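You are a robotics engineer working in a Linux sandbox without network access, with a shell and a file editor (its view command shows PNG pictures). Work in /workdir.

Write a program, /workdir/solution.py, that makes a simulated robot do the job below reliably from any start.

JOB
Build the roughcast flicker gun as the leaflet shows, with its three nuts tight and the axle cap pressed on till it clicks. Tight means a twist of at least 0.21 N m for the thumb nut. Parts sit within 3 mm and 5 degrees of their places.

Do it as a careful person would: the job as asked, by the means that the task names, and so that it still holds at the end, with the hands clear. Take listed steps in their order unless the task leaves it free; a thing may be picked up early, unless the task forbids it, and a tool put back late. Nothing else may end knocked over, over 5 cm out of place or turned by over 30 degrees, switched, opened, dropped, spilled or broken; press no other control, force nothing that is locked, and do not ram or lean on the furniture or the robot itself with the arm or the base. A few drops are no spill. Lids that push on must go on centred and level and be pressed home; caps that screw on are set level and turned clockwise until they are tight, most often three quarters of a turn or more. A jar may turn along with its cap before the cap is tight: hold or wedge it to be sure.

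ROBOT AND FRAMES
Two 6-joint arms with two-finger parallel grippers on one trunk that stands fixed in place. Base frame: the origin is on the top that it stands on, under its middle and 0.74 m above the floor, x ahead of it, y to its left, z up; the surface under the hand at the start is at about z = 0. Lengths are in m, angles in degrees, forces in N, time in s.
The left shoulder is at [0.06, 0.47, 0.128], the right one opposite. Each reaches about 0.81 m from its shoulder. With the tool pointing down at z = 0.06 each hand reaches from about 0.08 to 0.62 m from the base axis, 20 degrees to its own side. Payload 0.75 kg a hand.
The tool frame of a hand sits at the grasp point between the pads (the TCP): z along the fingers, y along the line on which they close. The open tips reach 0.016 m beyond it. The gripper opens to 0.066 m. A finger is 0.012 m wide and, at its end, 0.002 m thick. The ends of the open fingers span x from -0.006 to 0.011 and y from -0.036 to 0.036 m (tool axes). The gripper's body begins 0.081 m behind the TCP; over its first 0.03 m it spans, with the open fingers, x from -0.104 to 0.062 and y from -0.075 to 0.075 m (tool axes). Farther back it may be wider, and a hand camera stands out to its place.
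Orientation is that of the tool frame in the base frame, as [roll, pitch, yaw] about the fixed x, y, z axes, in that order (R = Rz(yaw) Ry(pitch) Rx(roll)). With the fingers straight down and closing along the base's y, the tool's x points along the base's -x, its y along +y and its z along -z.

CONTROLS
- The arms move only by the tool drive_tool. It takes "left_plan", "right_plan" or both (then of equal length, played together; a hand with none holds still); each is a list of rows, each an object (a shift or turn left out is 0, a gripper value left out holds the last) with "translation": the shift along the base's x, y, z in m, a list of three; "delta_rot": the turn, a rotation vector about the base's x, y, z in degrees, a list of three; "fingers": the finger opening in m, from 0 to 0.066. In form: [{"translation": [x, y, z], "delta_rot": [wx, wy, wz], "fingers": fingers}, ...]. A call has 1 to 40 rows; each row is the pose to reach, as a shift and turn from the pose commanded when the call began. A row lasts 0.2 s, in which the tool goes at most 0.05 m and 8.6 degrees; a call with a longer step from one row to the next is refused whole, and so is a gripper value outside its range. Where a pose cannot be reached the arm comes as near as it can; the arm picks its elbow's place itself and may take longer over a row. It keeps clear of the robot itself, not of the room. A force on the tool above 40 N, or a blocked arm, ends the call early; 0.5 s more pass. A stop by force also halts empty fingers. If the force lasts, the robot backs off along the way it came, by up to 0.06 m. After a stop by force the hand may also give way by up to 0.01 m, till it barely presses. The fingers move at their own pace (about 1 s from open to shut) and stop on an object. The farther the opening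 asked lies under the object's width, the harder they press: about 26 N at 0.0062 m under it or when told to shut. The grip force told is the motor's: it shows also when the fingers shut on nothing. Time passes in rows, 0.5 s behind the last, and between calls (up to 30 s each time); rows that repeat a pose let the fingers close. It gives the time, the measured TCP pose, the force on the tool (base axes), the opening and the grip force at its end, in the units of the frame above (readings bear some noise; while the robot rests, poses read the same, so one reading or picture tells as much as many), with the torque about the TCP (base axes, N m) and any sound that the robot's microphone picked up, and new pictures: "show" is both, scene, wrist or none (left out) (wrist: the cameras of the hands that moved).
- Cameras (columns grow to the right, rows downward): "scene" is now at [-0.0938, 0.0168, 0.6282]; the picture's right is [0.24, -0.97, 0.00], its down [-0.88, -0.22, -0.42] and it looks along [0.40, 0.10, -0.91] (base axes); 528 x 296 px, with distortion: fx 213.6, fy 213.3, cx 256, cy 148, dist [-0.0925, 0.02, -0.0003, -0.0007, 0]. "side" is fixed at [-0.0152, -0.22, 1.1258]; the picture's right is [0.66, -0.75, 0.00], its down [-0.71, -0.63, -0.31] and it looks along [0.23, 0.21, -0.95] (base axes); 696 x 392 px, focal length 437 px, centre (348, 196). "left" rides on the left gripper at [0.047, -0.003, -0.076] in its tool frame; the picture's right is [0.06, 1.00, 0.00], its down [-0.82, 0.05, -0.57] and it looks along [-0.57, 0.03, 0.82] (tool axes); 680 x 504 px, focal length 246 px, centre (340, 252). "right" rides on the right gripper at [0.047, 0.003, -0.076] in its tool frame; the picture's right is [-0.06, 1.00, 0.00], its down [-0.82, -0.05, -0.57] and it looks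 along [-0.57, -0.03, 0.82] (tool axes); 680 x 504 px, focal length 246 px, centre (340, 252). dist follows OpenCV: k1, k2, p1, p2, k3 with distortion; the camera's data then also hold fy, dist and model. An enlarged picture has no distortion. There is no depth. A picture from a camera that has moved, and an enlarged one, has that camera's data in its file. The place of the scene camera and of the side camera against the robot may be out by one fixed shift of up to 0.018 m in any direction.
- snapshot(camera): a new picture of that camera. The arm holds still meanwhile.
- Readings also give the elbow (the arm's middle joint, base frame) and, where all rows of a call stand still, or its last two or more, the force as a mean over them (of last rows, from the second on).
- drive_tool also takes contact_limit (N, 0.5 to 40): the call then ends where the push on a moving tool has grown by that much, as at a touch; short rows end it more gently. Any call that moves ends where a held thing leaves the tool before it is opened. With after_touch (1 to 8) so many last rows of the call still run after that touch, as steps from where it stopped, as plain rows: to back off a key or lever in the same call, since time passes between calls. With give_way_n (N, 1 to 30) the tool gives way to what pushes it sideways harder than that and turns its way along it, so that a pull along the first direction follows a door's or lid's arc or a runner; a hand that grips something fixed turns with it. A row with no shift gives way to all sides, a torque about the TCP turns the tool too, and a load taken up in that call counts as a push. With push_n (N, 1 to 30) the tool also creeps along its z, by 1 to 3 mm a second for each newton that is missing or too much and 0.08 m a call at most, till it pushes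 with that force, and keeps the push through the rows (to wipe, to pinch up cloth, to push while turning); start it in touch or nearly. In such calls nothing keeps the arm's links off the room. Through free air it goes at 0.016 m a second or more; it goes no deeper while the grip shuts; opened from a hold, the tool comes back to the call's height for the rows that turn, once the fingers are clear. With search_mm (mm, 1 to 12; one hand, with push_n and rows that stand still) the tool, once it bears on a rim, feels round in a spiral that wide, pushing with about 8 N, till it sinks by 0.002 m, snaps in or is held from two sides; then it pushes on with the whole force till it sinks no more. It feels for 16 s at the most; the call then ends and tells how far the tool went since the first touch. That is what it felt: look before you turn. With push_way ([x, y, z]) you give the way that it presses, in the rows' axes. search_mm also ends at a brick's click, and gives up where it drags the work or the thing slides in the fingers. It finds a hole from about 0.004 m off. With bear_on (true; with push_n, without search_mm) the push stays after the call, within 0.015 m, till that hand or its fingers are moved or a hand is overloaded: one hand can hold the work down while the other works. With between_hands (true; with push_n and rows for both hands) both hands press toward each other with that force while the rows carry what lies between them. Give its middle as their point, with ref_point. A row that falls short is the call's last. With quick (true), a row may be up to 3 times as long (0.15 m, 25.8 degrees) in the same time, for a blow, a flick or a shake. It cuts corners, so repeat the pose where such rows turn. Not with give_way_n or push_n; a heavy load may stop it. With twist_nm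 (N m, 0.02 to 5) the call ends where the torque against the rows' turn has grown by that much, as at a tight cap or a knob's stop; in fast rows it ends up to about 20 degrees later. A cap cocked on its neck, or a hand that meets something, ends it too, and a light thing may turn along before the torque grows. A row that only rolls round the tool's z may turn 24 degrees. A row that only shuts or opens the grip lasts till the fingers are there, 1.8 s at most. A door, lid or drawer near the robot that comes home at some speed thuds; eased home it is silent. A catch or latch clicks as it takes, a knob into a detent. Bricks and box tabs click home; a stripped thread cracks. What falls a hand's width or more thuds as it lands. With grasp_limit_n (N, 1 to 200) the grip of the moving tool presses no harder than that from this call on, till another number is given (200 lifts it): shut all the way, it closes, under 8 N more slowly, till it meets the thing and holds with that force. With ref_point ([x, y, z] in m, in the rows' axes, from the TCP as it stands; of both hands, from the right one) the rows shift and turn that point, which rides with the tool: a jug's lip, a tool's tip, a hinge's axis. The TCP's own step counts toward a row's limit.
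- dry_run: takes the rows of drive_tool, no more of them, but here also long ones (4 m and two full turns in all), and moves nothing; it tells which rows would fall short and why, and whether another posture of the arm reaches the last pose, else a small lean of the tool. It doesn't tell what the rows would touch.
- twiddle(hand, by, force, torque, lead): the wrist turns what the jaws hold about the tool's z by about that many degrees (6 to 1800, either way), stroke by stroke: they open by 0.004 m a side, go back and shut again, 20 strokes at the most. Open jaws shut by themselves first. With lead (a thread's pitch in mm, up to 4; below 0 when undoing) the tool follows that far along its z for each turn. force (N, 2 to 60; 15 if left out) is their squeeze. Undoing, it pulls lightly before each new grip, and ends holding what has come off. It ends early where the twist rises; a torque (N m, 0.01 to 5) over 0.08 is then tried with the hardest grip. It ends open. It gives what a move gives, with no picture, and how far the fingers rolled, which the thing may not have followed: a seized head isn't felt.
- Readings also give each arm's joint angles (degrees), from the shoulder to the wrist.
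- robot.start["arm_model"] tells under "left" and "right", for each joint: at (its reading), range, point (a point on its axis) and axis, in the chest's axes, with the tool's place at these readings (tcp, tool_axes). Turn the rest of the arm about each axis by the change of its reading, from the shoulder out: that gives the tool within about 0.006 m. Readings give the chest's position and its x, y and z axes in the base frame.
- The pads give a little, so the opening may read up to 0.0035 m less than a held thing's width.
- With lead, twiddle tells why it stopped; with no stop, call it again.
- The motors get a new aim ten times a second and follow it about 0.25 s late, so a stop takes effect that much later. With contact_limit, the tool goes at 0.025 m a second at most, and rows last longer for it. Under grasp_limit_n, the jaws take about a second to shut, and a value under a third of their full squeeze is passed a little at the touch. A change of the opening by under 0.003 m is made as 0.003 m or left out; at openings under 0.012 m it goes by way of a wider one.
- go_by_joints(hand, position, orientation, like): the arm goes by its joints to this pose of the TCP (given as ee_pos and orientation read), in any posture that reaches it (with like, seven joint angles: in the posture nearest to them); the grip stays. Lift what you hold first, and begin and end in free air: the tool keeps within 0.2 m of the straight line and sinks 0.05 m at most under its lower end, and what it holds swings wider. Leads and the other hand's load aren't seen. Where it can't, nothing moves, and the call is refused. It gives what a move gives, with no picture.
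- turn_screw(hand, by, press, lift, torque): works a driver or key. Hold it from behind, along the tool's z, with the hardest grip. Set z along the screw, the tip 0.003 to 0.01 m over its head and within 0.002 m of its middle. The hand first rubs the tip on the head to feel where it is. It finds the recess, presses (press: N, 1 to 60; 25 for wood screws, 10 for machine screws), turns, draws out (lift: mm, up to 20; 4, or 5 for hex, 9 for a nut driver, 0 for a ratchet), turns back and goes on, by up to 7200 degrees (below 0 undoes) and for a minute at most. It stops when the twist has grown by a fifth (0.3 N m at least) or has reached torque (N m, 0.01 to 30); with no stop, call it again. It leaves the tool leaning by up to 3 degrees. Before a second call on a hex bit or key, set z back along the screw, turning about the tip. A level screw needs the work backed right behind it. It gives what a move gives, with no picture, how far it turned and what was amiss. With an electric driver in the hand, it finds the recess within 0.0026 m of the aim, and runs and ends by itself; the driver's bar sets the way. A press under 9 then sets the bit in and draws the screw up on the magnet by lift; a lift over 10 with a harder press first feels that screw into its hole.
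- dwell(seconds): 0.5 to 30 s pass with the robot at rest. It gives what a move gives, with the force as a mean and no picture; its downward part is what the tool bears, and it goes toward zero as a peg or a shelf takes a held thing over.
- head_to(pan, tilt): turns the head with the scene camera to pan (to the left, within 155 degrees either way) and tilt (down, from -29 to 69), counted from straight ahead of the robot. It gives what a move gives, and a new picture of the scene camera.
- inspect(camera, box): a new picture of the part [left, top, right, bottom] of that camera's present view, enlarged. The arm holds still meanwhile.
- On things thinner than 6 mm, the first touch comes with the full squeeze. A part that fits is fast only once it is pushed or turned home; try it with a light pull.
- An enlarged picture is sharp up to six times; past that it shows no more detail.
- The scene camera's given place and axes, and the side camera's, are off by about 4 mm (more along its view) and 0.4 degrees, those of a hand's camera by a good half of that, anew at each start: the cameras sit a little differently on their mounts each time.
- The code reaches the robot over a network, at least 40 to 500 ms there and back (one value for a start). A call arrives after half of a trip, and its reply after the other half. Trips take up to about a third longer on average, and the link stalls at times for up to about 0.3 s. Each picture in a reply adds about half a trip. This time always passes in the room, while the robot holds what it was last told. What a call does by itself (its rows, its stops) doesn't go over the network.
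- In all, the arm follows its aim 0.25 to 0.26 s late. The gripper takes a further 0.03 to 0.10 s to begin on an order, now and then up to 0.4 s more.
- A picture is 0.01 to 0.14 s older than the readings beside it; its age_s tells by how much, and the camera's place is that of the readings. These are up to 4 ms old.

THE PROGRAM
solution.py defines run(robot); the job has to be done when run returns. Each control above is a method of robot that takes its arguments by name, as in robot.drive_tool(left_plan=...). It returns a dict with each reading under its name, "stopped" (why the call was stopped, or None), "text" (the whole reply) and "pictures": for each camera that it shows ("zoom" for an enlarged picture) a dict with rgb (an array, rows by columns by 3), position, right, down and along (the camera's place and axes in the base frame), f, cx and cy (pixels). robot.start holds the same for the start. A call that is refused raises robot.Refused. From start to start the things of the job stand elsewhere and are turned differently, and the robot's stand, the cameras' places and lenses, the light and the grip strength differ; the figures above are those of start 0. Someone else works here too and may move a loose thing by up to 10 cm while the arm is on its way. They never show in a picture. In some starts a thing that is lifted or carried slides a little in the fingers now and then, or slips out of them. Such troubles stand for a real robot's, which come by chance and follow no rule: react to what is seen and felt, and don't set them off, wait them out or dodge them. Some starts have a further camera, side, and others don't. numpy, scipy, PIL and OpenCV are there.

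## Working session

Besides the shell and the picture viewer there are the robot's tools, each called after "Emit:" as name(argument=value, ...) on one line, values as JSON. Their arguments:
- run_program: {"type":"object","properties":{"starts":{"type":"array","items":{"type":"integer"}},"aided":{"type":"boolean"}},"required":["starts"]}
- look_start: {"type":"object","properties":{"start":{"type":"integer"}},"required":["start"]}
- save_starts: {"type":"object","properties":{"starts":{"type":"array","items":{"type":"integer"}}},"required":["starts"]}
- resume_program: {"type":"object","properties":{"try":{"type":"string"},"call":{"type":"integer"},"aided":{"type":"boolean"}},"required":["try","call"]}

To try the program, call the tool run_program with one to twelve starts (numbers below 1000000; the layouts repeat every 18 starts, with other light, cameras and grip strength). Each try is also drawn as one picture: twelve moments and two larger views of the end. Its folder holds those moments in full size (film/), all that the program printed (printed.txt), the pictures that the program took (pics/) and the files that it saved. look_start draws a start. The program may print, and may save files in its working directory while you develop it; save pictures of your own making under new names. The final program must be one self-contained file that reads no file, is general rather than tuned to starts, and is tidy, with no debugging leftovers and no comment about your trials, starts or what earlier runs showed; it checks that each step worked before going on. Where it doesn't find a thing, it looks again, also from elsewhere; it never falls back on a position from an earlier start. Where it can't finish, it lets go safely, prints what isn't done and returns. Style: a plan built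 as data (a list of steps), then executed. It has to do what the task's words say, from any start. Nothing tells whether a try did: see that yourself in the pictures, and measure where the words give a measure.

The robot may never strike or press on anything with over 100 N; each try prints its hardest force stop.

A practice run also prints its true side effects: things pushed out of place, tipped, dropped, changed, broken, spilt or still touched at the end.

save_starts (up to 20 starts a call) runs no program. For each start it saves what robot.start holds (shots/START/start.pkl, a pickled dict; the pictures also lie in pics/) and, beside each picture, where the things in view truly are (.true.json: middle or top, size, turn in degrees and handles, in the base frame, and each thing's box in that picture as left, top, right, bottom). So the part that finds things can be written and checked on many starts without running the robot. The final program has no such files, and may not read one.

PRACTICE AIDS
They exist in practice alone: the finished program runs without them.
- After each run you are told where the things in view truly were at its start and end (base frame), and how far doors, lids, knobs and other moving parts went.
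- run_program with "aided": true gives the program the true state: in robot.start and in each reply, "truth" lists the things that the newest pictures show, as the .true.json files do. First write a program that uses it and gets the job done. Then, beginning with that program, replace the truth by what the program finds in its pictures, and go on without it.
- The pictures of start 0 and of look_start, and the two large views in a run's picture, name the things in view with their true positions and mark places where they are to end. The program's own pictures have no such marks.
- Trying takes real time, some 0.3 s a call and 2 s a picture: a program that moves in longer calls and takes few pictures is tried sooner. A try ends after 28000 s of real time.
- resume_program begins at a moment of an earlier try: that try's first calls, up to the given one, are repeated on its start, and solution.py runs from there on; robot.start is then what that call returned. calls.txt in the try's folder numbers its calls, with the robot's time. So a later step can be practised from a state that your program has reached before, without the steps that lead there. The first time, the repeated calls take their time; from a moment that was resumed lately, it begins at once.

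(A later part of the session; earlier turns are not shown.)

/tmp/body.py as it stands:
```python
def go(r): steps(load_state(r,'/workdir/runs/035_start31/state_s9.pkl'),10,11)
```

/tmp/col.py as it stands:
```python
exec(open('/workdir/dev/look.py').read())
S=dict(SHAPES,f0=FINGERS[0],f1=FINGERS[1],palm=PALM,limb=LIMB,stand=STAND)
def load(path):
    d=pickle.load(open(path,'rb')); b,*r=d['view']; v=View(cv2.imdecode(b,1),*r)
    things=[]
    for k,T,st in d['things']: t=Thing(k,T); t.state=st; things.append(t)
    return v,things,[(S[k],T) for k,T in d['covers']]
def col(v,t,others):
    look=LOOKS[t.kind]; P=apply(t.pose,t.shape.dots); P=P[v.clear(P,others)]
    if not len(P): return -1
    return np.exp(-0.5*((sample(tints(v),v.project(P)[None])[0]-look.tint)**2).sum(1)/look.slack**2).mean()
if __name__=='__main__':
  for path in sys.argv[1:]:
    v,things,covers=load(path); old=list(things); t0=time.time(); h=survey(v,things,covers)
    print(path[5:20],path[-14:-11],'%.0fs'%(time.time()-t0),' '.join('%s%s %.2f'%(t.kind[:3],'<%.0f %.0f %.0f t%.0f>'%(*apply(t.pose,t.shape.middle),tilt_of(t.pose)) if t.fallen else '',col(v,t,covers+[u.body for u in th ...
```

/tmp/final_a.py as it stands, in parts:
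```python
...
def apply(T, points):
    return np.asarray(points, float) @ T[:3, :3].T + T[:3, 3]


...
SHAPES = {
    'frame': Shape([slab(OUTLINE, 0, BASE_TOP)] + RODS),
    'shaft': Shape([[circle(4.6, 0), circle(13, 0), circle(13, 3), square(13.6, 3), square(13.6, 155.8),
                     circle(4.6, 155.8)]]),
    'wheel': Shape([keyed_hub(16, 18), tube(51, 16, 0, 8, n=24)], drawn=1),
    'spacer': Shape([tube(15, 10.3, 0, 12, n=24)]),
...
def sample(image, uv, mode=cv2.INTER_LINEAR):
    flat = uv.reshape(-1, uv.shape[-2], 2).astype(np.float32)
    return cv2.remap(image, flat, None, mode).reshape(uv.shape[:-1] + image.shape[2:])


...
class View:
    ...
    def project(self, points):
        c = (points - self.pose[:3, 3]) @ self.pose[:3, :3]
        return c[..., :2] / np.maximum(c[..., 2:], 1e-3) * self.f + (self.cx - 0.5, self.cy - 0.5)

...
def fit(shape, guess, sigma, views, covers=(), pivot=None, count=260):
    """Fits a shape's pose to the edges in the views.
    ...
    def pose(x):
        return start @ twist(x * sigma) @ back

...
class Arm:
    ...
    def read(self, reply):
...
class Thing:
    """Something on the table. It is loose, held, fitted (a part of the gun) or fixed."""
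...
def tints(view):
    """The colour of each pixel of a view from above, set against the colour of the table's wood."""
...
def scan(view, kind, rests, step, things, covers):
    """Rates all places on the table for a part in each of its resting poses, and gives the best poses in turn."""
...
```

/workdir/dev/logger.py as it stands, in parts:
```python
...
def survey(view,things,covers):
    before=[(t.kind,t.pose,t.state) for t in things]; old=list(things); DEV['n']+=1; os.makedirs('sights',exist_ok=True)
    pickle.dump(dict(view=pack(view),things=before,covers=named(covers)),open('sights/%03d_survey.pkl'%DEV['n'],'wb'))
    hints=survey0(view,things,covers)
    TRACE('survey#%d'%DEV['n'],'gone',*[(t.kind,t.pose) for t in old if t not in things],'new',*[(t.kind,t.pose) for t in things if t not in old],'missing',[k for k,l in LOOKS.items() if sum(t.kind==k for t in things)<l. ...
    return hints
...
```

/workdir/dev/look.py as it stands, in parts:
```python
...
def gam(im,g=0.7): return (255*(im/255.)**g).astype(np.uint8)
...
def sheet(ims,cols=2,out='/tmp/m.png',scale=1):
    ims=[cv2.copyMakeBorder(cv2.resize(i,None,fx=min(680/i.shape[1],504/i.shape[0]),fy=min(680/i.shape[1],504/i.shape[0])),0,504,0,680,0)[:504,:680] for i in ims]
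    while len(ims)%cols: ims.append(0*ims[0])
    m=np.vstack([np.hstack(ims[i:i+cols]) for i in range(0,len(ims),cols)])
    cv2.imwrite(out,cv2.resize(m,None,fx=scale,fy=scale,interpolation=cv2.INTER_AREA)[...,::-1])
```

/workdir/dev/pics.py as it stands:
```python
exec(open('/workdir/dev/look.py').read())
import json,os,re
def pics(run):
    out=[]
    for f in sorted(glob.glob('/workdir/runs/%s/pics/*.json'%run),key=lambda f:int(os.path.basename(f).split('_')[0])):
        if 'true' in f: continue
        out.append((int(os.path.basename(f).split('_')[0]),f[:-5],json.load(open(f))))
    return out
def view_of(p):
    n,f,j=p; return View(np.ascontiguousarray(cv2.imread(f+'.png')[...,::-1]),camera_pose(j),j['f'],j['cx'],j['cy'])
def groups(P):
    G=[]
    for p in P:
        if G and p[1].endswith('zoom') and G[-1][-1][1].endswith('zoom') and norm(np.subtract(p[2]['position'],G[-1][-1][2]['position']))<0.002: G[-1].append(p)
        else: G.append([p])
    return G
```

View /tmp/m.png

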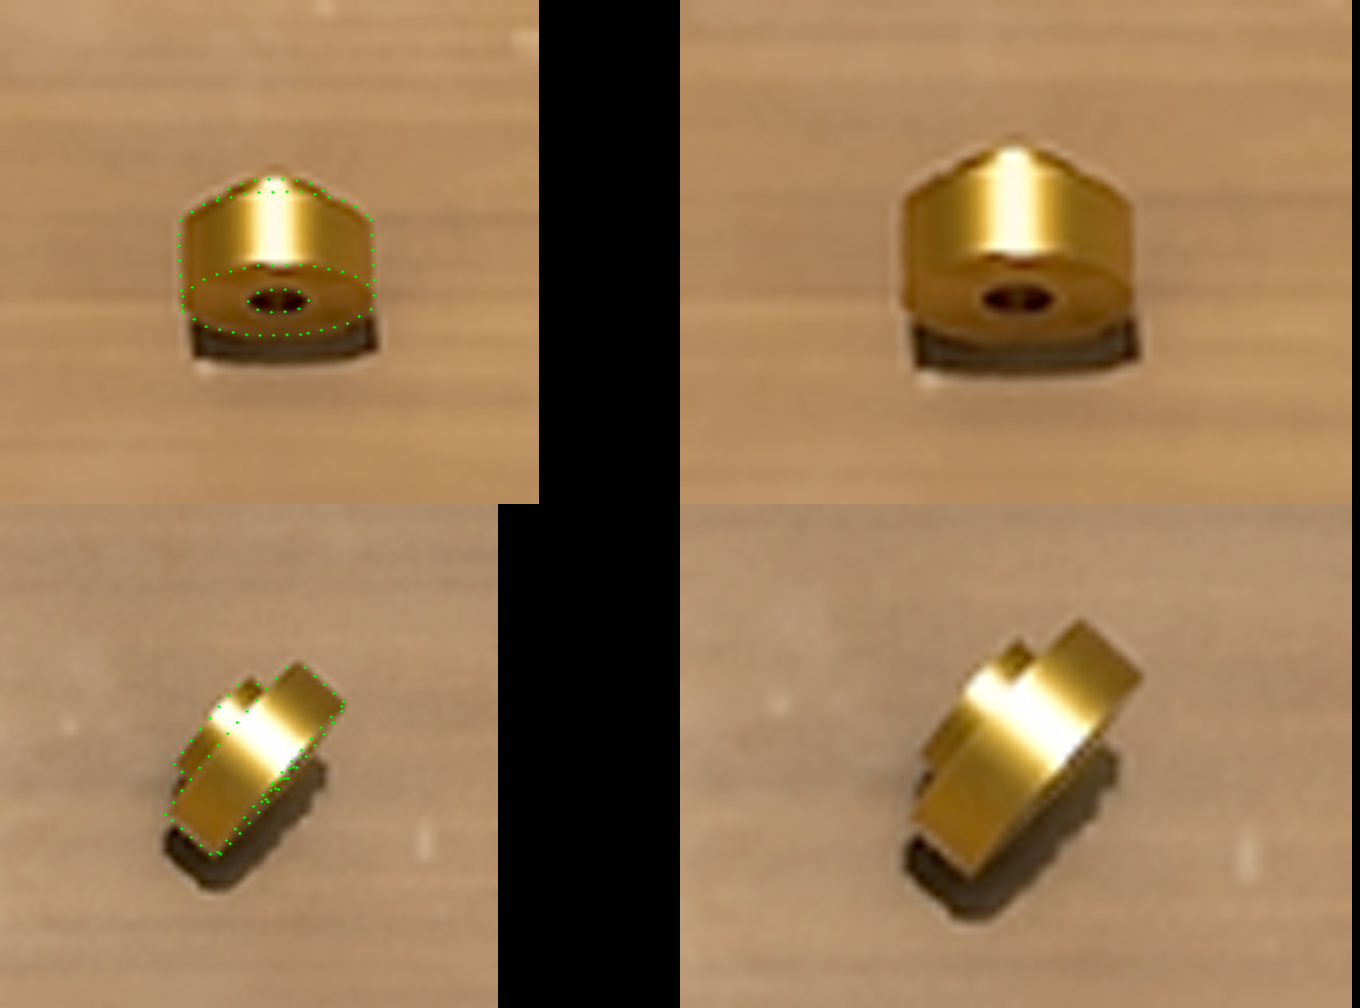

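```bash
cd /workdir; ls runs | tail -40 | tr '\n' ' '; ls runs/040_start*/sights/*survey* | wc -l; ls runs/042_start*/sights/*survey* | wc -l; sed -n 1,80p dev/build.py; df -h /workdir | tail -1
```

```text
039_start56 039_start57 039_start58 040_start59 040_start60 040_start61 040_start62 040_start63 040_start64 040_start65 040_start66 040_start67 040_start68 040_start69 040_start70 041_start59 042_start71 042_start72 042_start73 042_start74 042_start75 042_start76 042_start79 042_start81 042_start82 042_start84 042_start85 042_start86 043_start87 043_start88 043_start89 043_start90 043_start91 043_start92 043_start93 043_start94 043_start95 043_start96 043_start97 043_start98 35
209
# python3 dev/build.py body.py : library + dev logger + test body -> solution.py
import sys,glob
src='\n\n'.join(open(f).read().rstrip('\n')+'\n' for f in sorted(glob.glob('/workdir/src/*.py')))
if len(sys.argv)==1:
    src=''.join(l for l in src.splitlines(True) if not l.lstrip().startswith('TRACE('))
    assert 'TRACE' not in src
else:
    src+='\n\n'+open('/workdir/dev/logger.py').read()+'\n'+open(sys.argv[1]).read()
open('/workdir/solution.py','w').write(src)
compile(src,'solution.py','exec')
/dev/vda        252G   17G   66G  20% /
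```

```bash
cd /workdir; cat dev/logger.py; cat > /tmp/a3.py <<'E'
exec(open('/tmp/col.py').read().split("if __name__")[0])
import os
# colours of standing nuts in first surveys
rows=[];ims=[]
for d in sorted(glob.glob('runs/04[02]_start*')):
    p=sorted(glob.glob(d+'/sights/*survey.pkl'))[0]
    v,things,covers=load(p)
    st=pickle.load(open(sorted(glob.glob(d+'/sights/*survey.pkl'))[min(1,len(glob.glob(d+'/sights/*survey.pkl'))-1)],'rb'))
    if not things:
        for T in itertools.islice(scan(v,'nut',[np.eye(4)],2,[],covers),8):
            f=fit(SHAPES['nut'],T,(2,2,.2,.1,.1,8),[v],covers)
            if f.sure: things.append(Thing('nut',f.pose))
    for t in things:
        if t.kind!='nut': continue
        uv=v.project(apply(t.pose,t.shape.dots))
        c=sample(tints(v),uv[None])[0]
        rows.append(c)
        u=uv.mean(0).astype(int); ims.append(cv2.resize(gam(v.rgb[u[1]-25:u[1]+25,u[0]-25:u[0]+25]),(100,100)))
        print(d[5:],t.pose[:3,3].round(),np.percentile(c,[10,50,90],axis=0).T.ravel())
pickle.dump(rows,open('/tmp/nutcols.pkl','wb'))
while len(ims)%12: ims.append(0*ims[0])
cv2.imwrite('/tmp/m.png',np.vstack([np.hstack(ims[i:i+12]) for i in range(0,len(ims),12)])[...,::-1])
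E
python3 /tmp/a3.py | head -50
```

```text
import pickle,time,traceback,os
np.set_printoptions(precision=2,suppress=True,linewidth=200)
class Logged:
    def __init__(s,r): s._r=r; s.start=r.start; s.Refused=r.Refused; s.log=[]; s.tag=''; s.last=r.start
    def __getattr__(s,n):
        if n.startswith('_'): raise AttributeError(n)
        def f(**kw):
            t=time.time(); r=getattr(s._r,n)(**kw); s.log.append((n,s.tag,kw,{k:v for k,v in r.items() if k!='pictures'},time.time()-t))
            if 'time_s' in r: s.last=r
            return r
        return f
    def save(s): pickle.dump(({k:v for k,v in s.start.items() if k!='pictures'},s.log),open('log.pkl','wb'))
DEV={'n':0,'base':0}
OUT=open('trace.txt','w')
def fmt(a):
    if isinstance(a,(float,np.floating)): return '%.2f'%a
    if isinstance(a,np.ndarray) and a.shape==(4,4): return '<%.1f %.1f %.1f y%.1f t%.1f>'%(*a[:3,3],yaw_of(a),tilt_of(a))
    if isinstance(a,tuple): return '('+' '.join(fmt(x) for x in a)+')'
    return str(a)
def pack(v): return (cv2.imencode('.jpg',v.rgb,[cv2.IMWRITE_JPEG_QUALITY,97,cv2.IMWRITE_JPEG_SAMPLING_FACTOR,cv2.IMWRITE_JPEG_SAMPLING_FACTOR_444])[1],v.pose,v.f,v.cx,v.cy)
def named(covers):
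    names={id(v):k for k,v in SHAPES.items()}; names.update({id(FINGERS[0]):'f0',id(FINGERS[1]):'f1',id(STAND):'stand',id(PALM):'palm',id(LIMB):'limb'})
    return [(names[id(s)],T) for s,T in covers]
def TRACE(what,*a):
    r=DEV['r']; head='%d %.0fs'%(len(r.log)+DEV['base'],r.last['time_s'])
    if what=='sight':
        thing,found,views,covers=a; DEV['n']+=1
        os.makedirs('sights',exist_ok=True)
        pickle.dump(dict(kind=thing.kind,guess=thing.pose,pose=found.pose,views=[pack(v) for v in views],covers=named(covers)),open('sights/%03d.pkl'%DEV['n'],'wb'))
        print(head,'sight#%d'%DEV['n'],thing.kind,fmt(found.pose),'d',untwist(inv(thing.pose)@found.pose).round(1),'m %.2f/%.2f seen %.2f'%(found.score,found.firm,found.seen),file=OUT,flush=True)
    else: print(head,what,*[fmt(x) for x in a],file=OUT,flush=True)
survey0=survey
def survey(view,things,covers):
    before=[(t.kind,t.pose,t.state) for t in things]; old=list(things); DEV['n']+=1; os.makedirs('sights',exist_ok=True)
    pickle.dump(dict(view=pack(view),things=before,covers=named(covers)),open('sights/%03d_survey.pkl'%DEV['n'],'wb'))
    hints=survey0(view,things,covers)
    TRACE('survey#%d'%DEV['n'],'gone',*[(t.kind,t.pose) for t in old if t not in things],'new',*[(t.kind,t.pose) for t in things if t not in old],'missing',[k for k,l in LOOKS.items() if sum(t.kind==k for t in things)<l.count],hints)
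    return hints
def save_state(job,name):
    r=DEV['r']; rig=job.rig; call=len(r.log)+DEV['base']; b=job.bench
    d=dict(call=call,head=rig.head_flaw,lens=rig.lens,walls=b.walls,things=[{k:v for k,v in t.__dict__.items() if k!='shape'} for t in b.things],
        arms={s:dict({k:v for k,v in a.__dict__.items() if k not in('rig','flaws')},values=a.flaws.values) for s,a in rig.arms.items()},
        held={a.side:(b.things.index(t),p) for a,(t,p) in job.held.items()},start={'pictures':{k:dict(v,rgb=np.zeros_like(v['rgb'])) for k,v in r.start['pictures'].items()}},
        job={k:v for k,v in job.__dict__.items() if k not in('rig','bench','arms','held')})
    import gzip
    pickle.dump(d,gzip.open('state_%s.pkl'%name,'wb',1)); TRACE('STATE',name,call)
def load_state(r,path):
    import gzip
    d=pickle.load(gzip.open(path,'rb')); DEV['base']=d['call']
    now=r.start; r.start=dict(now,pictures=d['start']['pictures'])
    job=Job.__new__(Job); d['job'].pop('clicked',0); d['job'].setdefault('clues',{}); d['job'].setdefault('hints',{}); job.__dict__.update(d['job']); rig=job.rig=Rig.__new__(Rig); rig.robot=r; rig.heard=''; rig.lens=d['lens']; rig.head_flaw=d['head']; rig.arms={}
    for s,v in d['arms'].items():
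        a=Arm.__new__(Arm); a.flaws=Flaws(s,v.pop('values')); a.__dict__.update(v); a.rig=rig; rig.arms[s]=a
    job.arms=list(rig.arms.values()); job.bench=Bench(job.arms,[],d['walls'])
    for v in d['things']: t=Thing(v['kind'],v['pose']); t.__dict__.update(v); job.bench.things.append(t)
    job.held={rig.arms[s]:(job.bench.things[i],p) for s,(i,p) in d['held'].items()}
    if 'time_s' not in r.last: r.last=dict(time_s=0)
    DEV['job']=job
    return job
def steps(job,first=0,last=99):
    DEV['job']=job
    for k in range(first,min(last+1,len(PLAN))):
        DEV['k']=k; job.do(PLAN[k]); save_state(job,'s%d'%k); DEV['r'].save()
    print('DONE')
def run(robot):
    r=DEV['r']=Logged(robot); t=time.time()
    try: go(r)
    except Exception as e:
        print('step',DEV.get('k'),repr(e)); traceback.print_exc(file=OUT)
        if 'job' in DEV: save_state(DEV['job'],'crash')
    finally: r.save(); OUT.flush(); print('wall %.0f cpu %.0f calls %d'%(time.time()-t,time.process_time(),len(r.log)))Traceback (most recent call last):
  File "/tmp/a3.py", line 22, in <module>
    cv2.imwrite('/tmp/m.png',np.vstack([np.hstack(ims[i:i+12]) for i in range(0,len(ims),12)])[...,::-1])
                             ~~~~~~~~~^^^^^^^^^^^^^^^^^^^^^^^^^^^^^^^^^^^^^^^^^^^^^^^^^^^^^^^^
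    return _nx.concatenate(arrs, 0, dtype=dtype, casting=casting)
           ~~~~~~~~~~~~~~~^^^^^^^^^^^^^^^^^^^^^^^^^^^^^^^^^^^^^^^
ValueError: need at least one array to concatenate
```

View /tmp/m.png

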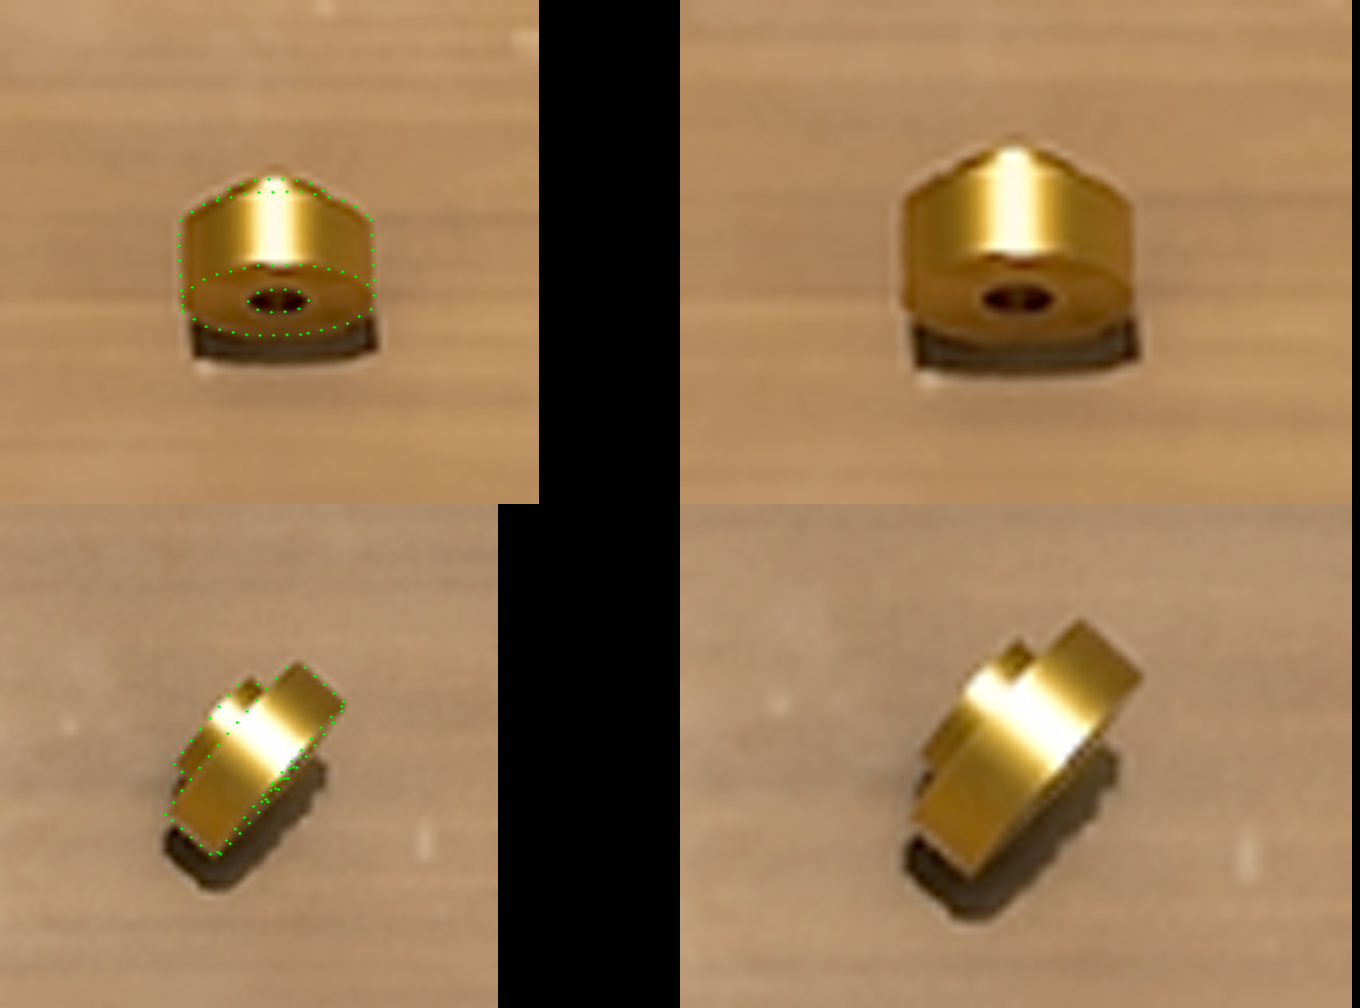

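```bash
cd /workdir; sed -i 's/    if not things:/    if len(things)<3:/' /tmp/a3.py; python3 /tmp/a3.py > /tmp/a3.txt; head -40 /tmp/a3.txt
```

```text
040_start59 [138. 170.   0.] [-0.12 -0.06  0.2  -0.61 -0.49 -0.36]
040_start59 [98. -1.  0.] [-0.29 -0.28 -0.09  0.03  0.37  0.39]
040_start59 [196.  51.   0.] [-0.29 -0.27  0.1  -0.32  0.06  0.18]
040_start59 [374. 419.   0.] [-0.01  0.01  0.11 -0.34 -0.22 -0.17]
040_start59 [  84. -263.    0.] [-0.21 -0.2  -0.05  0.06  0.23  0.26]
040_start60 [79. 20.  0.] [-0.32 -0.3  -0.16  0.16  0.38  0.39]
040_start60 [119. 109.  -0.] [-0.3  -0.27 -0.01 -0.23 -0.07  0.07]
040_start60 [192.  81.   0.] [-0.25 -0.21  0.11 -0.54 -0.27 -0.15]
040_start61 [37. 88.  0.] [-0.32 -0.3  -0.14  0.12  0.3   0.35]
040_start61 [  16. -113.   -0.] [-0.29 -0.24 -0.14 -0.34 -0.19 -0.06]
040_start61 [115. -29.   0.] [-0.32 -0.31 -0.15  0.16  0.37  0.39]
040_start61 [254. 522.   0.] [ 0.    0.04  0.12 -0.51 -0.23 -0.16]
040_start62 [  82. -114.   -0.] [-0.25 -0.2   0.05 -0.35 -0.22 -0.11]
040_start62 [191.  75.   0.] [-0.29 -0.25  0.21 -0.61 -0.09  0.03]
040_start62 [122.  61.   0.] [-0.3  -0.28  0.03 -0.25  0.33  0.38]
040_start62 [383. 657.   0.] [ 0.02  0.06  0.14 -0.47 -0.27 -0.18]
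040_start63 [264. -80.  -0.] [ 0.    0.01  0.28 -1.   -0.85 -0.63]
040_start63 [197. 205.   0.] [-0.    0.    0.3  -0.85 -0.76 -0.52]
040_start63 [121. 263.   0.] [ 0.03  0.04  0.34 -0.96 -0.77 -0.38]
040_start64 [154. 108.   0.] [-0.28 -0.27  0.11 -0.28 -0.01  0.11]
040_start64 [158.  40.   0.] [-0.28 -0.27  0.04 -0.22  0.34  0.39]
040_start64 [183. -19.   0.] [-0.28 -0.27  0.07 -0.08  0.21  0.29]
040_start64 [ 156. -105.   -0.] [-0.24 -0.22 -0.02  0.07  0.24  0.27]
040_start64 [472. 619.   0.] [-0.1   0.02  0.05 -0.27 -0.21  0.21]
040_start65 [112. 154.   0.] [-0.28 -0.27  0.02 -0.38  0.34  0.36]
040_start65 [ 55. 313.   0.] [-0.01  0.01  0.26 -1.07 -0.78 -0.59]
040_start65 [173. 207.   0.] [-0.28 -0.26  0.23 -0.78 -0.05  0.09]
040_start65 [395. 766.   0.] [ 0.01  0.04  0.09 -0.32 -0.25 -0.19]
040_start66 [ 80. 238.   0.] [ 0.    0.01  0.24 -0.8  -0.73 -0.5 ]
040_start66 [149. -39.  -0.] [-0.26 -0.26 -0.03 -0.26 -0.11 -0.  ]
040_start66 [124.  87.  -0.] [-0.26 -0.25 -0.   -0.21  0.33  0.35]
040_start66 [299. 662.   0.] [ 0.03  0.05  0.12 -0.39 -0.23 -0.18]
040_start67 [133.  76.   0.] [-0.26 -0.22  0.04 -0.37 -0.21 -0.13]
040_start67 [231.  38.  -0.] [-0.06 -0.03  0.21 -0.8  -0.66 -0.49]
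040_start67 [143.  13.  -0.] [-0.3  -0.28 -0.07 -0.16  0.01  0.08]
040_start68 [218.  21.   0.] [-0.27 -0.22  0.09 -0.52 -0.28 -0.18]
040_start68 [186. -51.  -0.] [-0.3  -0.25  0.04 -0.42 -0.18 -0.07]
040_start68 [279. 331.   0.] [ 0.04  0.06  0.31 -1.44 -0.92 -0.64]
040_start69 [204. -38.   0.] [-0.29 -0.28  0.01 -0.35 -0.05  0.08]
040_start69 [170. 214.   0.] [-0.    0.01  0.22 -1.02 -0.79 -0.66]
```

View /tmp/m.png

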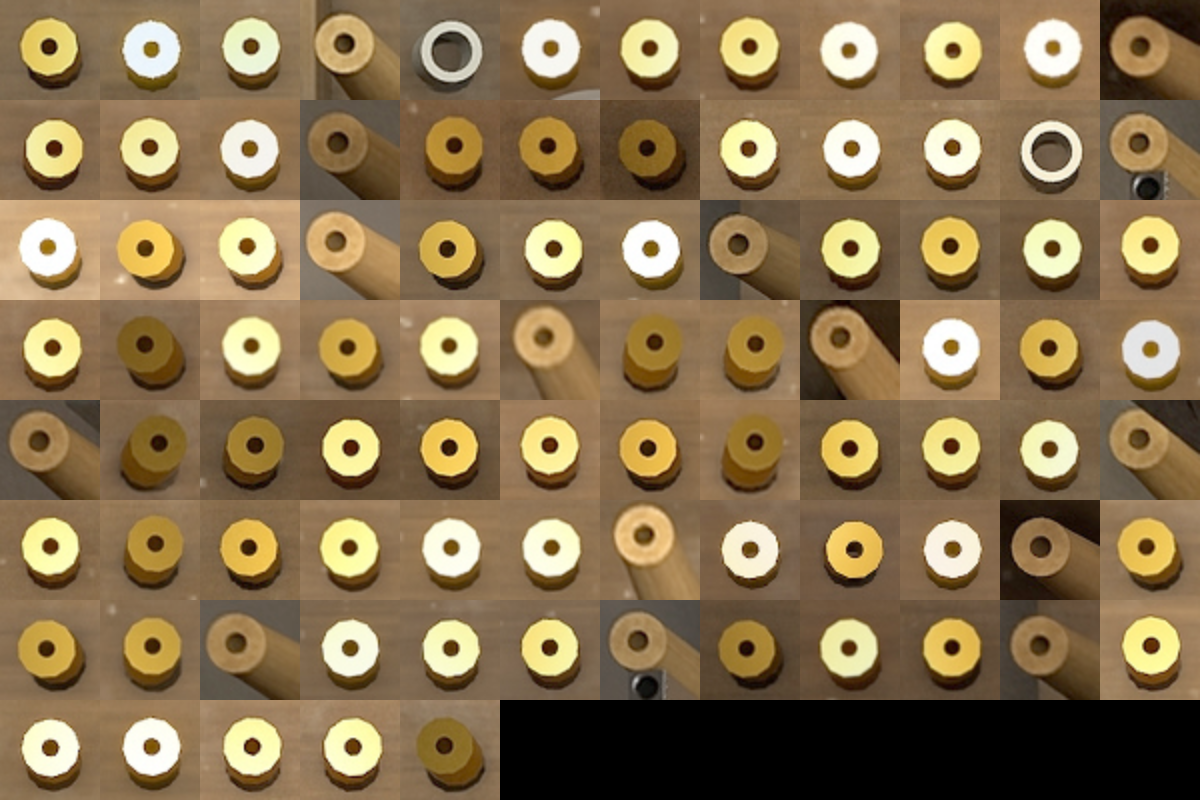

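```bash
cd /workdir; grep -n -i "left the\|lost\|slip" runs/043_start90/calls.txt | head; sed -n 1,3p runs/043_start90/calls.txt | cut -c1-300; wc -l runs/043_start90/calls.txt; ls runs/043_start90/pics | sed 's/_.*//' | sort -n | uniq | awk '$1>630 && $1<795' | wc -l; ls runs/043_start90/pics/*.png | xargs -n1 basename | sort -n | awk -F_ '$1>640 && $1<795' | grep -v zoom | tr '\n' ' '
```

```text
1 0.8 s go_by_joints
2 1.6 s drive_tool
3 3.3 s drive_tool
1142 runs/043_start90/calls.txt
84
642_right.png 670_right.png 675_right.png 703_right.png 710_left.png 718_left.png 721_left.png 727_left.png 733_right.png 739_right.png 742_right.png 748_right.png 753_right.png 782_right.png 
```

```bash
cd /workdir; cat src/d_arm.py | sed -n 95,261p
```

```text
    def camera(self, q):
        return self.tool(q) @ self.mount

    def solve(self, T):
        q = joints(self.side, inv(self.stand) @ T)
        return q - self.bend(q - self.bend(q))


class Arm:
    """One arm: true poses from its readings, and moves that allow for the friction in its joints."""

    def __init__(self, rig, side):
        self.rig, self.side, self.flaws = rig, side, Flaws(side)
        self.offset, self.offsets = np.zeros(3), 0
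        self.friction, self.rising, self.lost = FRICTION.copy(), np.zeros(6, int), True
        self.read(rig.robot.start)
        self.aim, self.goal = chain(side, self.q), self.q

    def read(self, reply):
        T = shift(*np.array(reply[self.side + '_ee_pos']) * 1000)
        T[:3, :3] = Rotation.from_euler('xyz', reply[self.side + '_orientation'], degrees=True).as_matrix()
        picture = (reply.get('pictures') or {}).get(self.side)
        if picture:
            self.offsets += 1
            self.offset += (T[:3, 3] - self.told(picture)[:3, 3] - self.offset) / self.offsets
        self.q = joints(self.side, shift(*-self.offset) @ T)
        self.width, self.angles = reply[self.side + '_width'] * 1000, list(reply[self.side + '_joint angles'])
        self.force = np.array(reply[self.side + '_contact_force'])
        self.torque = -T[:3, 2] @ reply[self.side + '_ft_torque']

    def told(self, picture):
        return camera_pose(picture) @ inv(MOUNT[self.side])

    @property
    def tool(self):
        return self.flaws.tool(self.q)

    def jaws(self, tool=None, width=None):
        tool, width = self.tool if tool is None else tool, self.width if width is None else width
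        return [(finger, tool @ shift(y=s * width / 2)) for finger, s in zip(FINGERS, (1, -1))]

    def body(self):
        """The fingers, the palm and the forearm, with their poses."""
        forearm = shift(*links(self.side, self.q)[0]) @ turn('z', self.q[0]) @ turn('y', self.q[1] + self.q[2])
        return self.jaws() + [(PALM, self.tool), (LIMB, forearm)]

    def glance(self, q):
        """A blank view as the hand's camera would have it in a posture."""
        lens = self.rig.robot.start['pictures'][self.side]
        return View(np.ones_like(lens['rgb']), self.flaws.camera(q), lens['f'], lens['cx'], lens['cy'])

    def look(self, points=None, box=None):
        """A picture from the hand, enlarged on the points or on a box if there is one."""
        if points is not None:
            picture = self.rig.enlarge(self.side, self.glance(self.q), points)
        elif box is not None:
            picture = self.rig.call('inspect', camera=self.side, box=box)['pictures']['zoom']
        else:
            picture = self.rig.call('snapshot', camera=self.side)['pictures'][self.side]
        self.q = joints(self.side, self.told(picture))
        return as_view(picture, self.flaws.camera(self.q))

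    def overview(self):
        """The table as the hand sees it."""
        size = self.glance(self.q).size
        return from_above([self.look(box=(np.array([x, y, x + 0.53, y + 0.53]) * np.tile(size, 2)).tolist())
                           for x, y in itertools.product((0, 0.47), repeat=2)])

    def lag(self, q):
        """How far each joint ends from its command when it comes falling, and when it comes rising."""
        return self.friction + SAG * burden(q)

    def regain(self):
        """After a stop the commanded pose is not known: this sets it anew. The hand has to be in free air."""
        if self.lost:
            command = self.q - self.lag(self.q).mean(0)
            self.aim, self.goal, self.lost = chain(self.side, command), self.q, False
            self.rig.call('go_by_joints', hand=self.side, position=(self.aim[:3, 3] / 1000).tolist(),
                          orientation=Rotation.from_matrix(self.aim[:3, :3]).as_euler('xyz', degrees=True).tolist(),
                          like=self.angles)

    def halted(self):
        self.aim, self.goal, self.lost = chain(self.side, self.q - self.lag(self.q).mean(0)), self.q, True

    def send(self, aims, fingers=None, **options):
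        """Plays commanded poses, one a row."""
        while aims:
            rows = []
            for aim in aims[:40]:
                spin = Rotation.from_matrix(aim[:3, :3] @ self.aim[:3, :3].T).as_rotvec(degrees=True)
                if norm(spin) > 150:
                    break
                rows.append({'translation': ((aim - self.aim)[:3, 3] / 1000).tolist(), 'delta_rot': spin.tolist()})
            if fingers is not None:
                rows[0]['fingers'] = float(np.clip(fingers, 0, OPEN)) / 1000
            reply = self.rig.call('drive_tool', **{self.side + '_plan': rows}, **options)
            self.aim, aims = aims[len(rows) - 1], aims[len(rows):]
            if reply['stopped']:
                self.halted()
                if 'left the tool' in reply['stopped']:
                    raise Lost('the %s hand lost what it held' % self.side)
                break
        return reply

    def play(self, path, pace=40.0, free=True, rest=0, **options):
        """Follows joint angles at `pace` mm a row. In free air the end teaches what the joints lag."""
        aims, command, moved = [], joints(self.side, self.aim), np.zeros(6)
        for q in path:
            if np.isnan(q).any():
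                raise Trouble('the %s arm cannot reach a pose' % self.side)
            rising = np.where(abs(q - self.goal) > 0.04, q > self.goal, self.rising)
            self.rising, moved = rising, moved * (rising == self.rising) + abs(q - self.goal)
            target = q - self.lag(q)[rising, range(6)]
            bare = untwist(inv(chain(self.side, self.goal)) @ chain(self.side, q))
            count = int(np.ceil(max(norm(bare[:3]) / pace, norm(bare[3:]) / 7.5, abs(q - self.goal).max() / 12, 1e-3)))
            while True:
                steps = [chain(self.side, command + (target - command) * (k + 1) / count) for k in range(count)]
                gaps = np.array([untwist(inv(a) @ b) for a, b in zip([chain(self.side, command)] + steps, steps)])
                if norm(gaps[:, :3], axis=1).max() < 48 and norm(gaps[:, 3:], axis=1).max() < 8.4:
                    break
                count += 1
            aims, command, self.goal = aims + steps, target, q
        reply = self.send(aims + aims[-1:] * rest, **options)
        if free and reply['stopped']:
            raise Trouble('the %s arm was stopped: %s' % (self.side, reply['stopped']))
        if free and not self.lost:
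            self.friction[self.rising, range(6)] += 0.4 * (moved > 0.3) * np.clip(self.q - self.goal, -1, 1)
        return reply

    def line(self, T, start=None, step=15.0):
        """Joint angles along a straight way to a true pose."""
        start = self.flaws.tool(self.goal) if start is None else start
        way, spin = (T - start)[:3, 3], untwist(T @ inv(start))[3:]
        count = int(np.ceil(max(norm(way) / step, norm(spin) / 7, 1e-3)))
        poses = []
        for k in np.arange(1, count + 1) / count:
            poses.append(twist(np.r_[0, 0, 0, spin * k]) @ start)
            poses[-1][:3, 3] = start[:3, 3] + way * k
        return np.clip(self.flaws.solve(np.array(poses)), JOINT_LOW + 1.5, JOINT_HIGH - 1.5)

    def leant(self, T, pivot=0.0):
        """The pose itself if the elbow stays well bent, or else leant toward the shoulder about a point of its axis."""
        at = shift(*apply(T, (0, 0, pivot)))
        heading = turn('z', np.degrees(np.arctan2(*(at[:3, 3] - SHOULDER[self.side])[1::-1])))
        poses = at @ heading @ LEANING @ inv(at @ heading) @ T
        return poses[np.argmax(np.r_[self.flaws.solve(poses[:-1])[:, 2] > 32, True])]

    def move(self, T, pace=25.0, **options):
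        return self.play(self.line(T, step=max(pace, 5)), pace, **options)

    def roll(self, angle, pace=23.5, **options):
        """Turns the wrist alone; above 0 is clockwise for a tool that points down."""
        count = int(np.ceil(abs(angle) / pace))
        rows = [{'delta_rot': (self.aim[:3, 2] * angle * (k + 1) / count).tolist()} for k in range(count)]
        reply = self.rig.call('drive_tool', **{self.side + '_plan': rows}, **options)
        self.aim, self.goal = self.aim @ turn('z', angle), self.goal + (0, 0, 0, 0, 0, angle)
        if reply['stopped']:
            self.halted()
        return reply

    def grip(self, width, **options):
        return self.send([self.aim], fingers=width, **options)


def as_view(picture, pose):
    return View(np.ascontiguousarray(picture['rgb']), pose, picture['f'], picture['cx'], picture['cy'])
```

```bash
cd /workdir; sed -n 630,790p runs/043_start90/calls.txt | awk '{printf "%s:%s:%s ", $1,$2,substr($4,1,5)}' ; cat > /tmp/a4.py <<'E'
exec(open('/workdir/dev/pics.py').read())
P=pics('043_start90')
ims=[]
for n,f,j in P:
    if n in (642,670,675,703,710,718,721,727,733,739,742,748,753,782) and not f.endswith('zoom'):
        im=gam(cv2.imread(f+'.png')[...,::-1]).copy(); cv2.putText(im,str(n)+f[-6:]+str(np.round(np.array(j['position'])*1000)),(10,30),0,0.9,(255,255,0),2); ims.append(im)
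sheet(ims,4,scale=0.62)
E
python3 /tmp/a4.py
```

```text
630:1073.9:drive 631:1076.0:drive 632:1077.7:drive 633:1078.5:go_by 634:1081.6:drive 635:1081.7:inspe 636:1082.0:inspe 637:1082.2:inspe 638:1082.3:inspe 639:1082.6:inspe 640:1082.8:inspe 641:1083.0:inspe 642:1083.2:inspe 643:1083.3:inspe 644:1083.5:inspe 645:1083.7:inspe 646:1083.9:inspe 647:1084.1:inspe 648:1084.3:inspe 649:1084.6:inspe 650:1084.8:inspe 651:1085.0:inspe 652:1090.8:drive 653:1098.1:drive 654:1098.2:snaps 655:1098.5:inspe 656:1131.6:drive 657:1132.4:drive 658:1138.9:drive 659:1141.5:drive 660:1141.6:snaps 661:1141.9:inspe 662:1146.0:drive 663:1147.5:drive 664:1148.5:drive 665:1150.0:drive 666:1151.2:drive 667:1153.0:drive 668:1153.2:snaps 669:1153.5:inspe 670:1163.7:drive 671:1163.8:snaps 672:1164.2:inspe 673:1165.9:drive 674:1168.0:drive 675:1169.0:drive 676:1171.2:drive 677:1171.4:snaps 678:1171.7:inspe 679:1185.9:drive 680:1186.7:drive 681:1192.9:drive 682:1193.1:snaps 683:1193.4:inspe 684:1197.7:drive 685:1199.2:drive 686:1200.4:drive 687:1202.2:drive 688:1202.4:snaps 689:1202.7:inspe 690:1212.6:drive 691:1212.7:snaps 692:1213.0:inspe 693:1214.8:drive 694:1216.8:drive 695:1218.7:drive 696:1220.9:drive 697:1221.1:snaps 698:1221.3:inspe 699:1224.6:drive 700:1229.3:drive 701:1230.5:drive 702:1230.7:snaps 703:1230.9:inspe 704:1234.5:drive 705:1236.0:drive 706:1237.2:drive 707:1239.4:drive 708:1241.0:drive 709:1241.8:go_by 710:1248.4:drive 711:1248.5:inspe 712:1249.0:inspe 713:1249.2:inspe 714:1249.3:inspe 715:1249.5:inspe 716:1249.7:inspe 717:1249.9:inspe 718:1250.1:inspe 719:1250.3:inspe 720:1250.5:inspe 721:1250.7:inspe 722:1250.9:inspe 723:1251.1:inspe 724:1251.4:inspe 725:1251.5:inspe 726:1251.8:inspe 727:1252.0:inspe 728:1258.8:drive 729:1263.2:drive 730:1263.3:snaps 731:1263.6:inspe 732:1268.2:drive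 733:1269.6:drive 734:1270.8:drive 735:1273.5:drive 736:1275.1:drive 737:1276.0:go_by 738:1283.0:drive 739:1283.1:inspe 740:1283.4:inspe 741:1283.6:inspe 742:1283.8:inspe 743:1284.0:inspe 744:1284.2:inspe 745:1284.4:inspe 746:1284.6:inspe 747:1284.8:inspe 748:1285.0:inspe 749:1285.2:inspe 750:1285.3:inspe 751:1285.5:inspe 752:1285.7:inspe 753:1285.9:inspe 754:1286.1:inspe 755:1286.3:inspe 756:1302.4:inspe 757:1302.7:inspe 758:1302.9:inspe 759:1303.1:inspe 760:1303.3:inspe 761:1303.5:inspe 762:1303.7:inspe 763:1303.8:inspe 764:1304.0:inspe 765:1304.3:inspe 766:1304.5:inspe 767:1304.7:inspe 768:1304.8:inspe 769:1305.0:inspe 770:1305.2:inspe 771:1305.5:inspe 772:1305.6:inspe 773:1331.3:drive 774:1336.4:drive 775:1336.6:inspe 776:1336.8:inspe 777:1337.0:inspe 778:1337.2:inspe 779:1352.3:drive 780:1353.6:drive 781:1356.9:drive 782:1357.1:inspe 783:1357.3:inspe 784:1357.5:inspe 785:1357.6:inspe 786:1372.3:drive 787:1373.1:drive 788:1376.4:drive 789:1376.5:inspe 790:1376.8:inspe 
```

View /tmp/m.png

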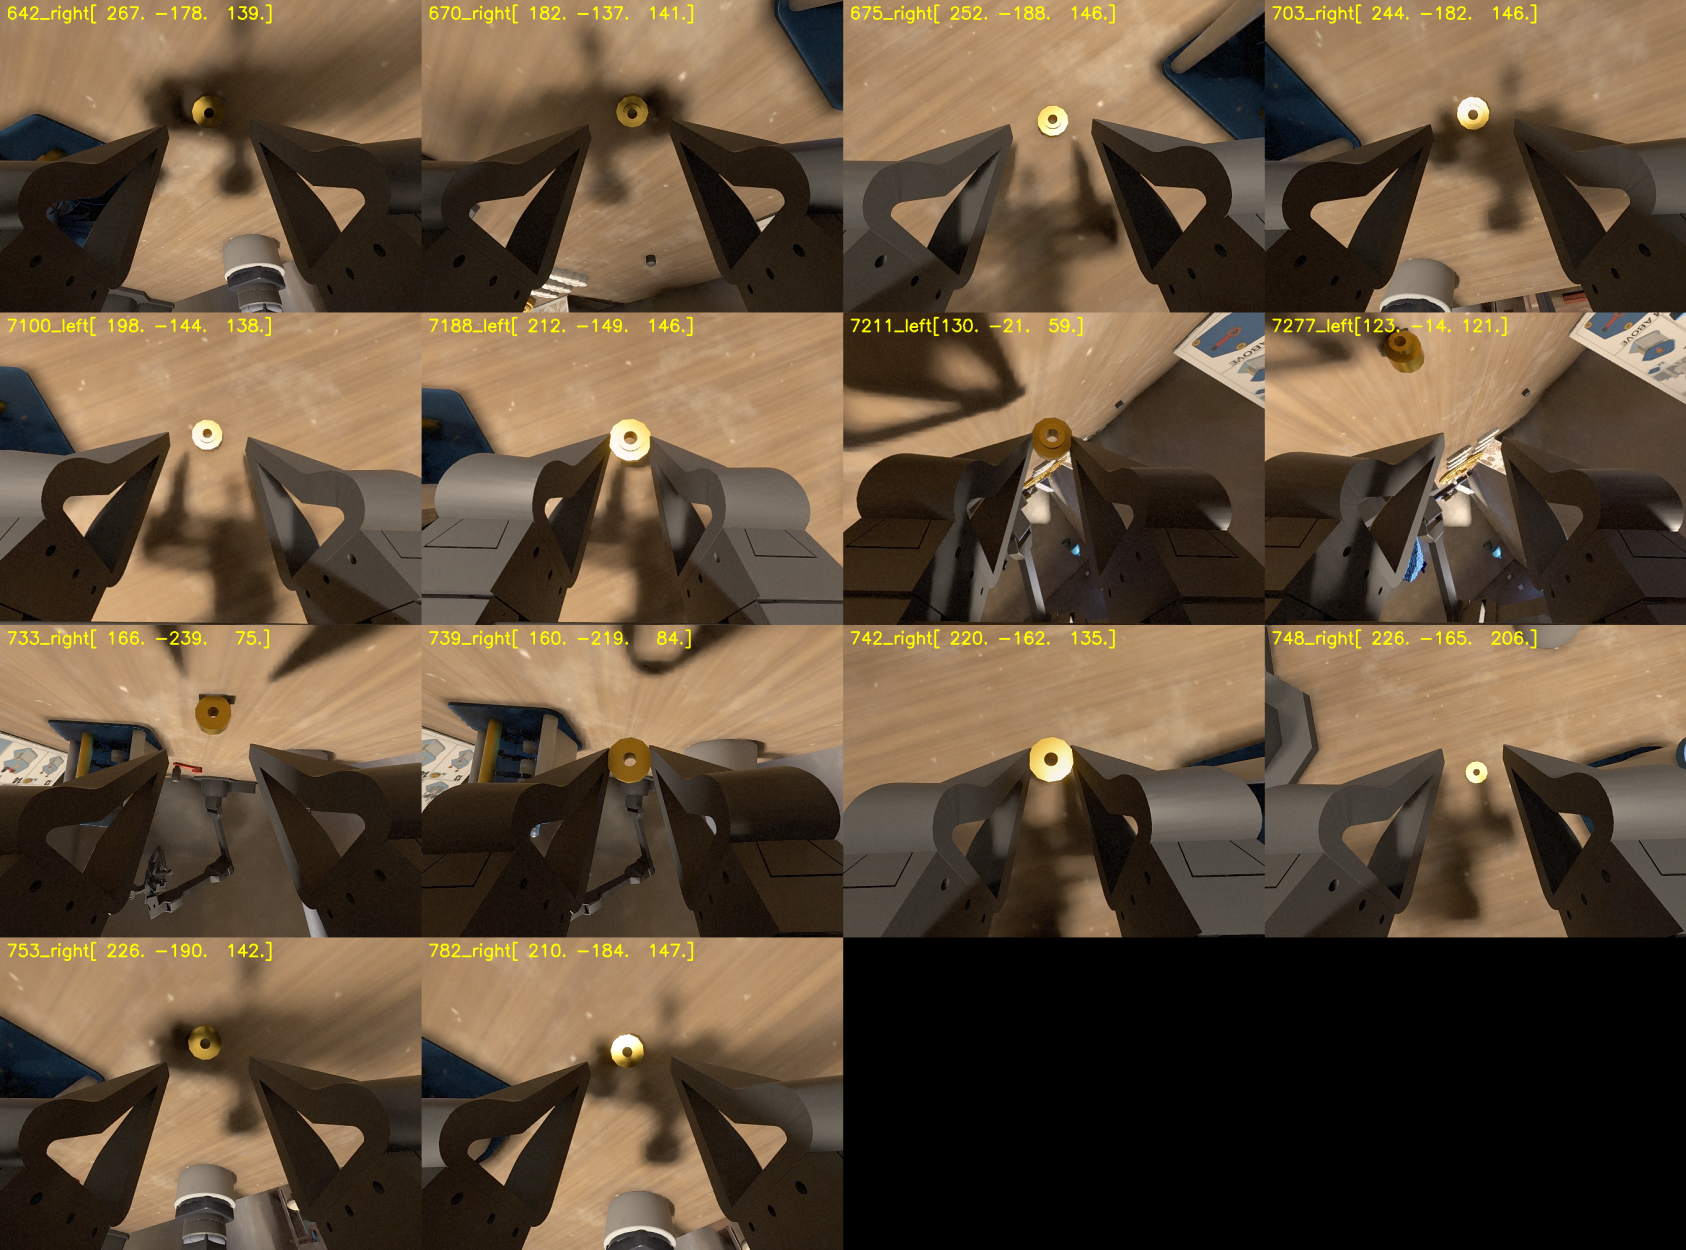

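```bash
cd /workdir; sed -n 618,631p runs/043_start90/calls.txt | tr '\n' ';'; echo; grep -n "go_by" runs/043_start92/calls.txt | sed -n 1,200p | awk -F: '{printf "%s ", $1}'; echo; cat > solution.py <<'E'
import numpy as np
def show(t,r):
    print(t,{k:r[k] for k in r if k.startswith('right') and 'elbow' not in k},r.get('stopped'))
    for x in r.get('truth') or []:
        if 'nut' in str(x.get('name','')): print('   ',x)
def run(robot):
    show('start',robot.start); print(robot.start['text'])
    r=robot.snapshot(camera='right'); show('snap',r)
    r=robot.inspect(camera='right',box=[260,140,420,260])
    r=robot.inspect(camera='scene',box=[290,150,390,230])
    r=robot.drive_tool(right_plan=[{'translation':[0,0,0.012*k]} for k in range(1,6)],show='wrist'); show('lift',r); print(r['text'])
E
```

```text
618 1030.8 s inspect;619 1030.9 s inspect;620 1035.5 s drive_tool;621 1039.4 s drive_tool;622 1039.5 s snapshot;623 1039.8 s inspect;624 1064.7 s drive_tool;625 1067.4 s drive_tool;626 1067.6 s snapshot;627 1067.8 s inspect;628 1071.0 s drive_tool;629 1072.5 s drive_tool;630 1073.9 s drive_tool;631 1076.0 s drive_tool;
1 4 368 461 491 521 683 714 745 775 
```

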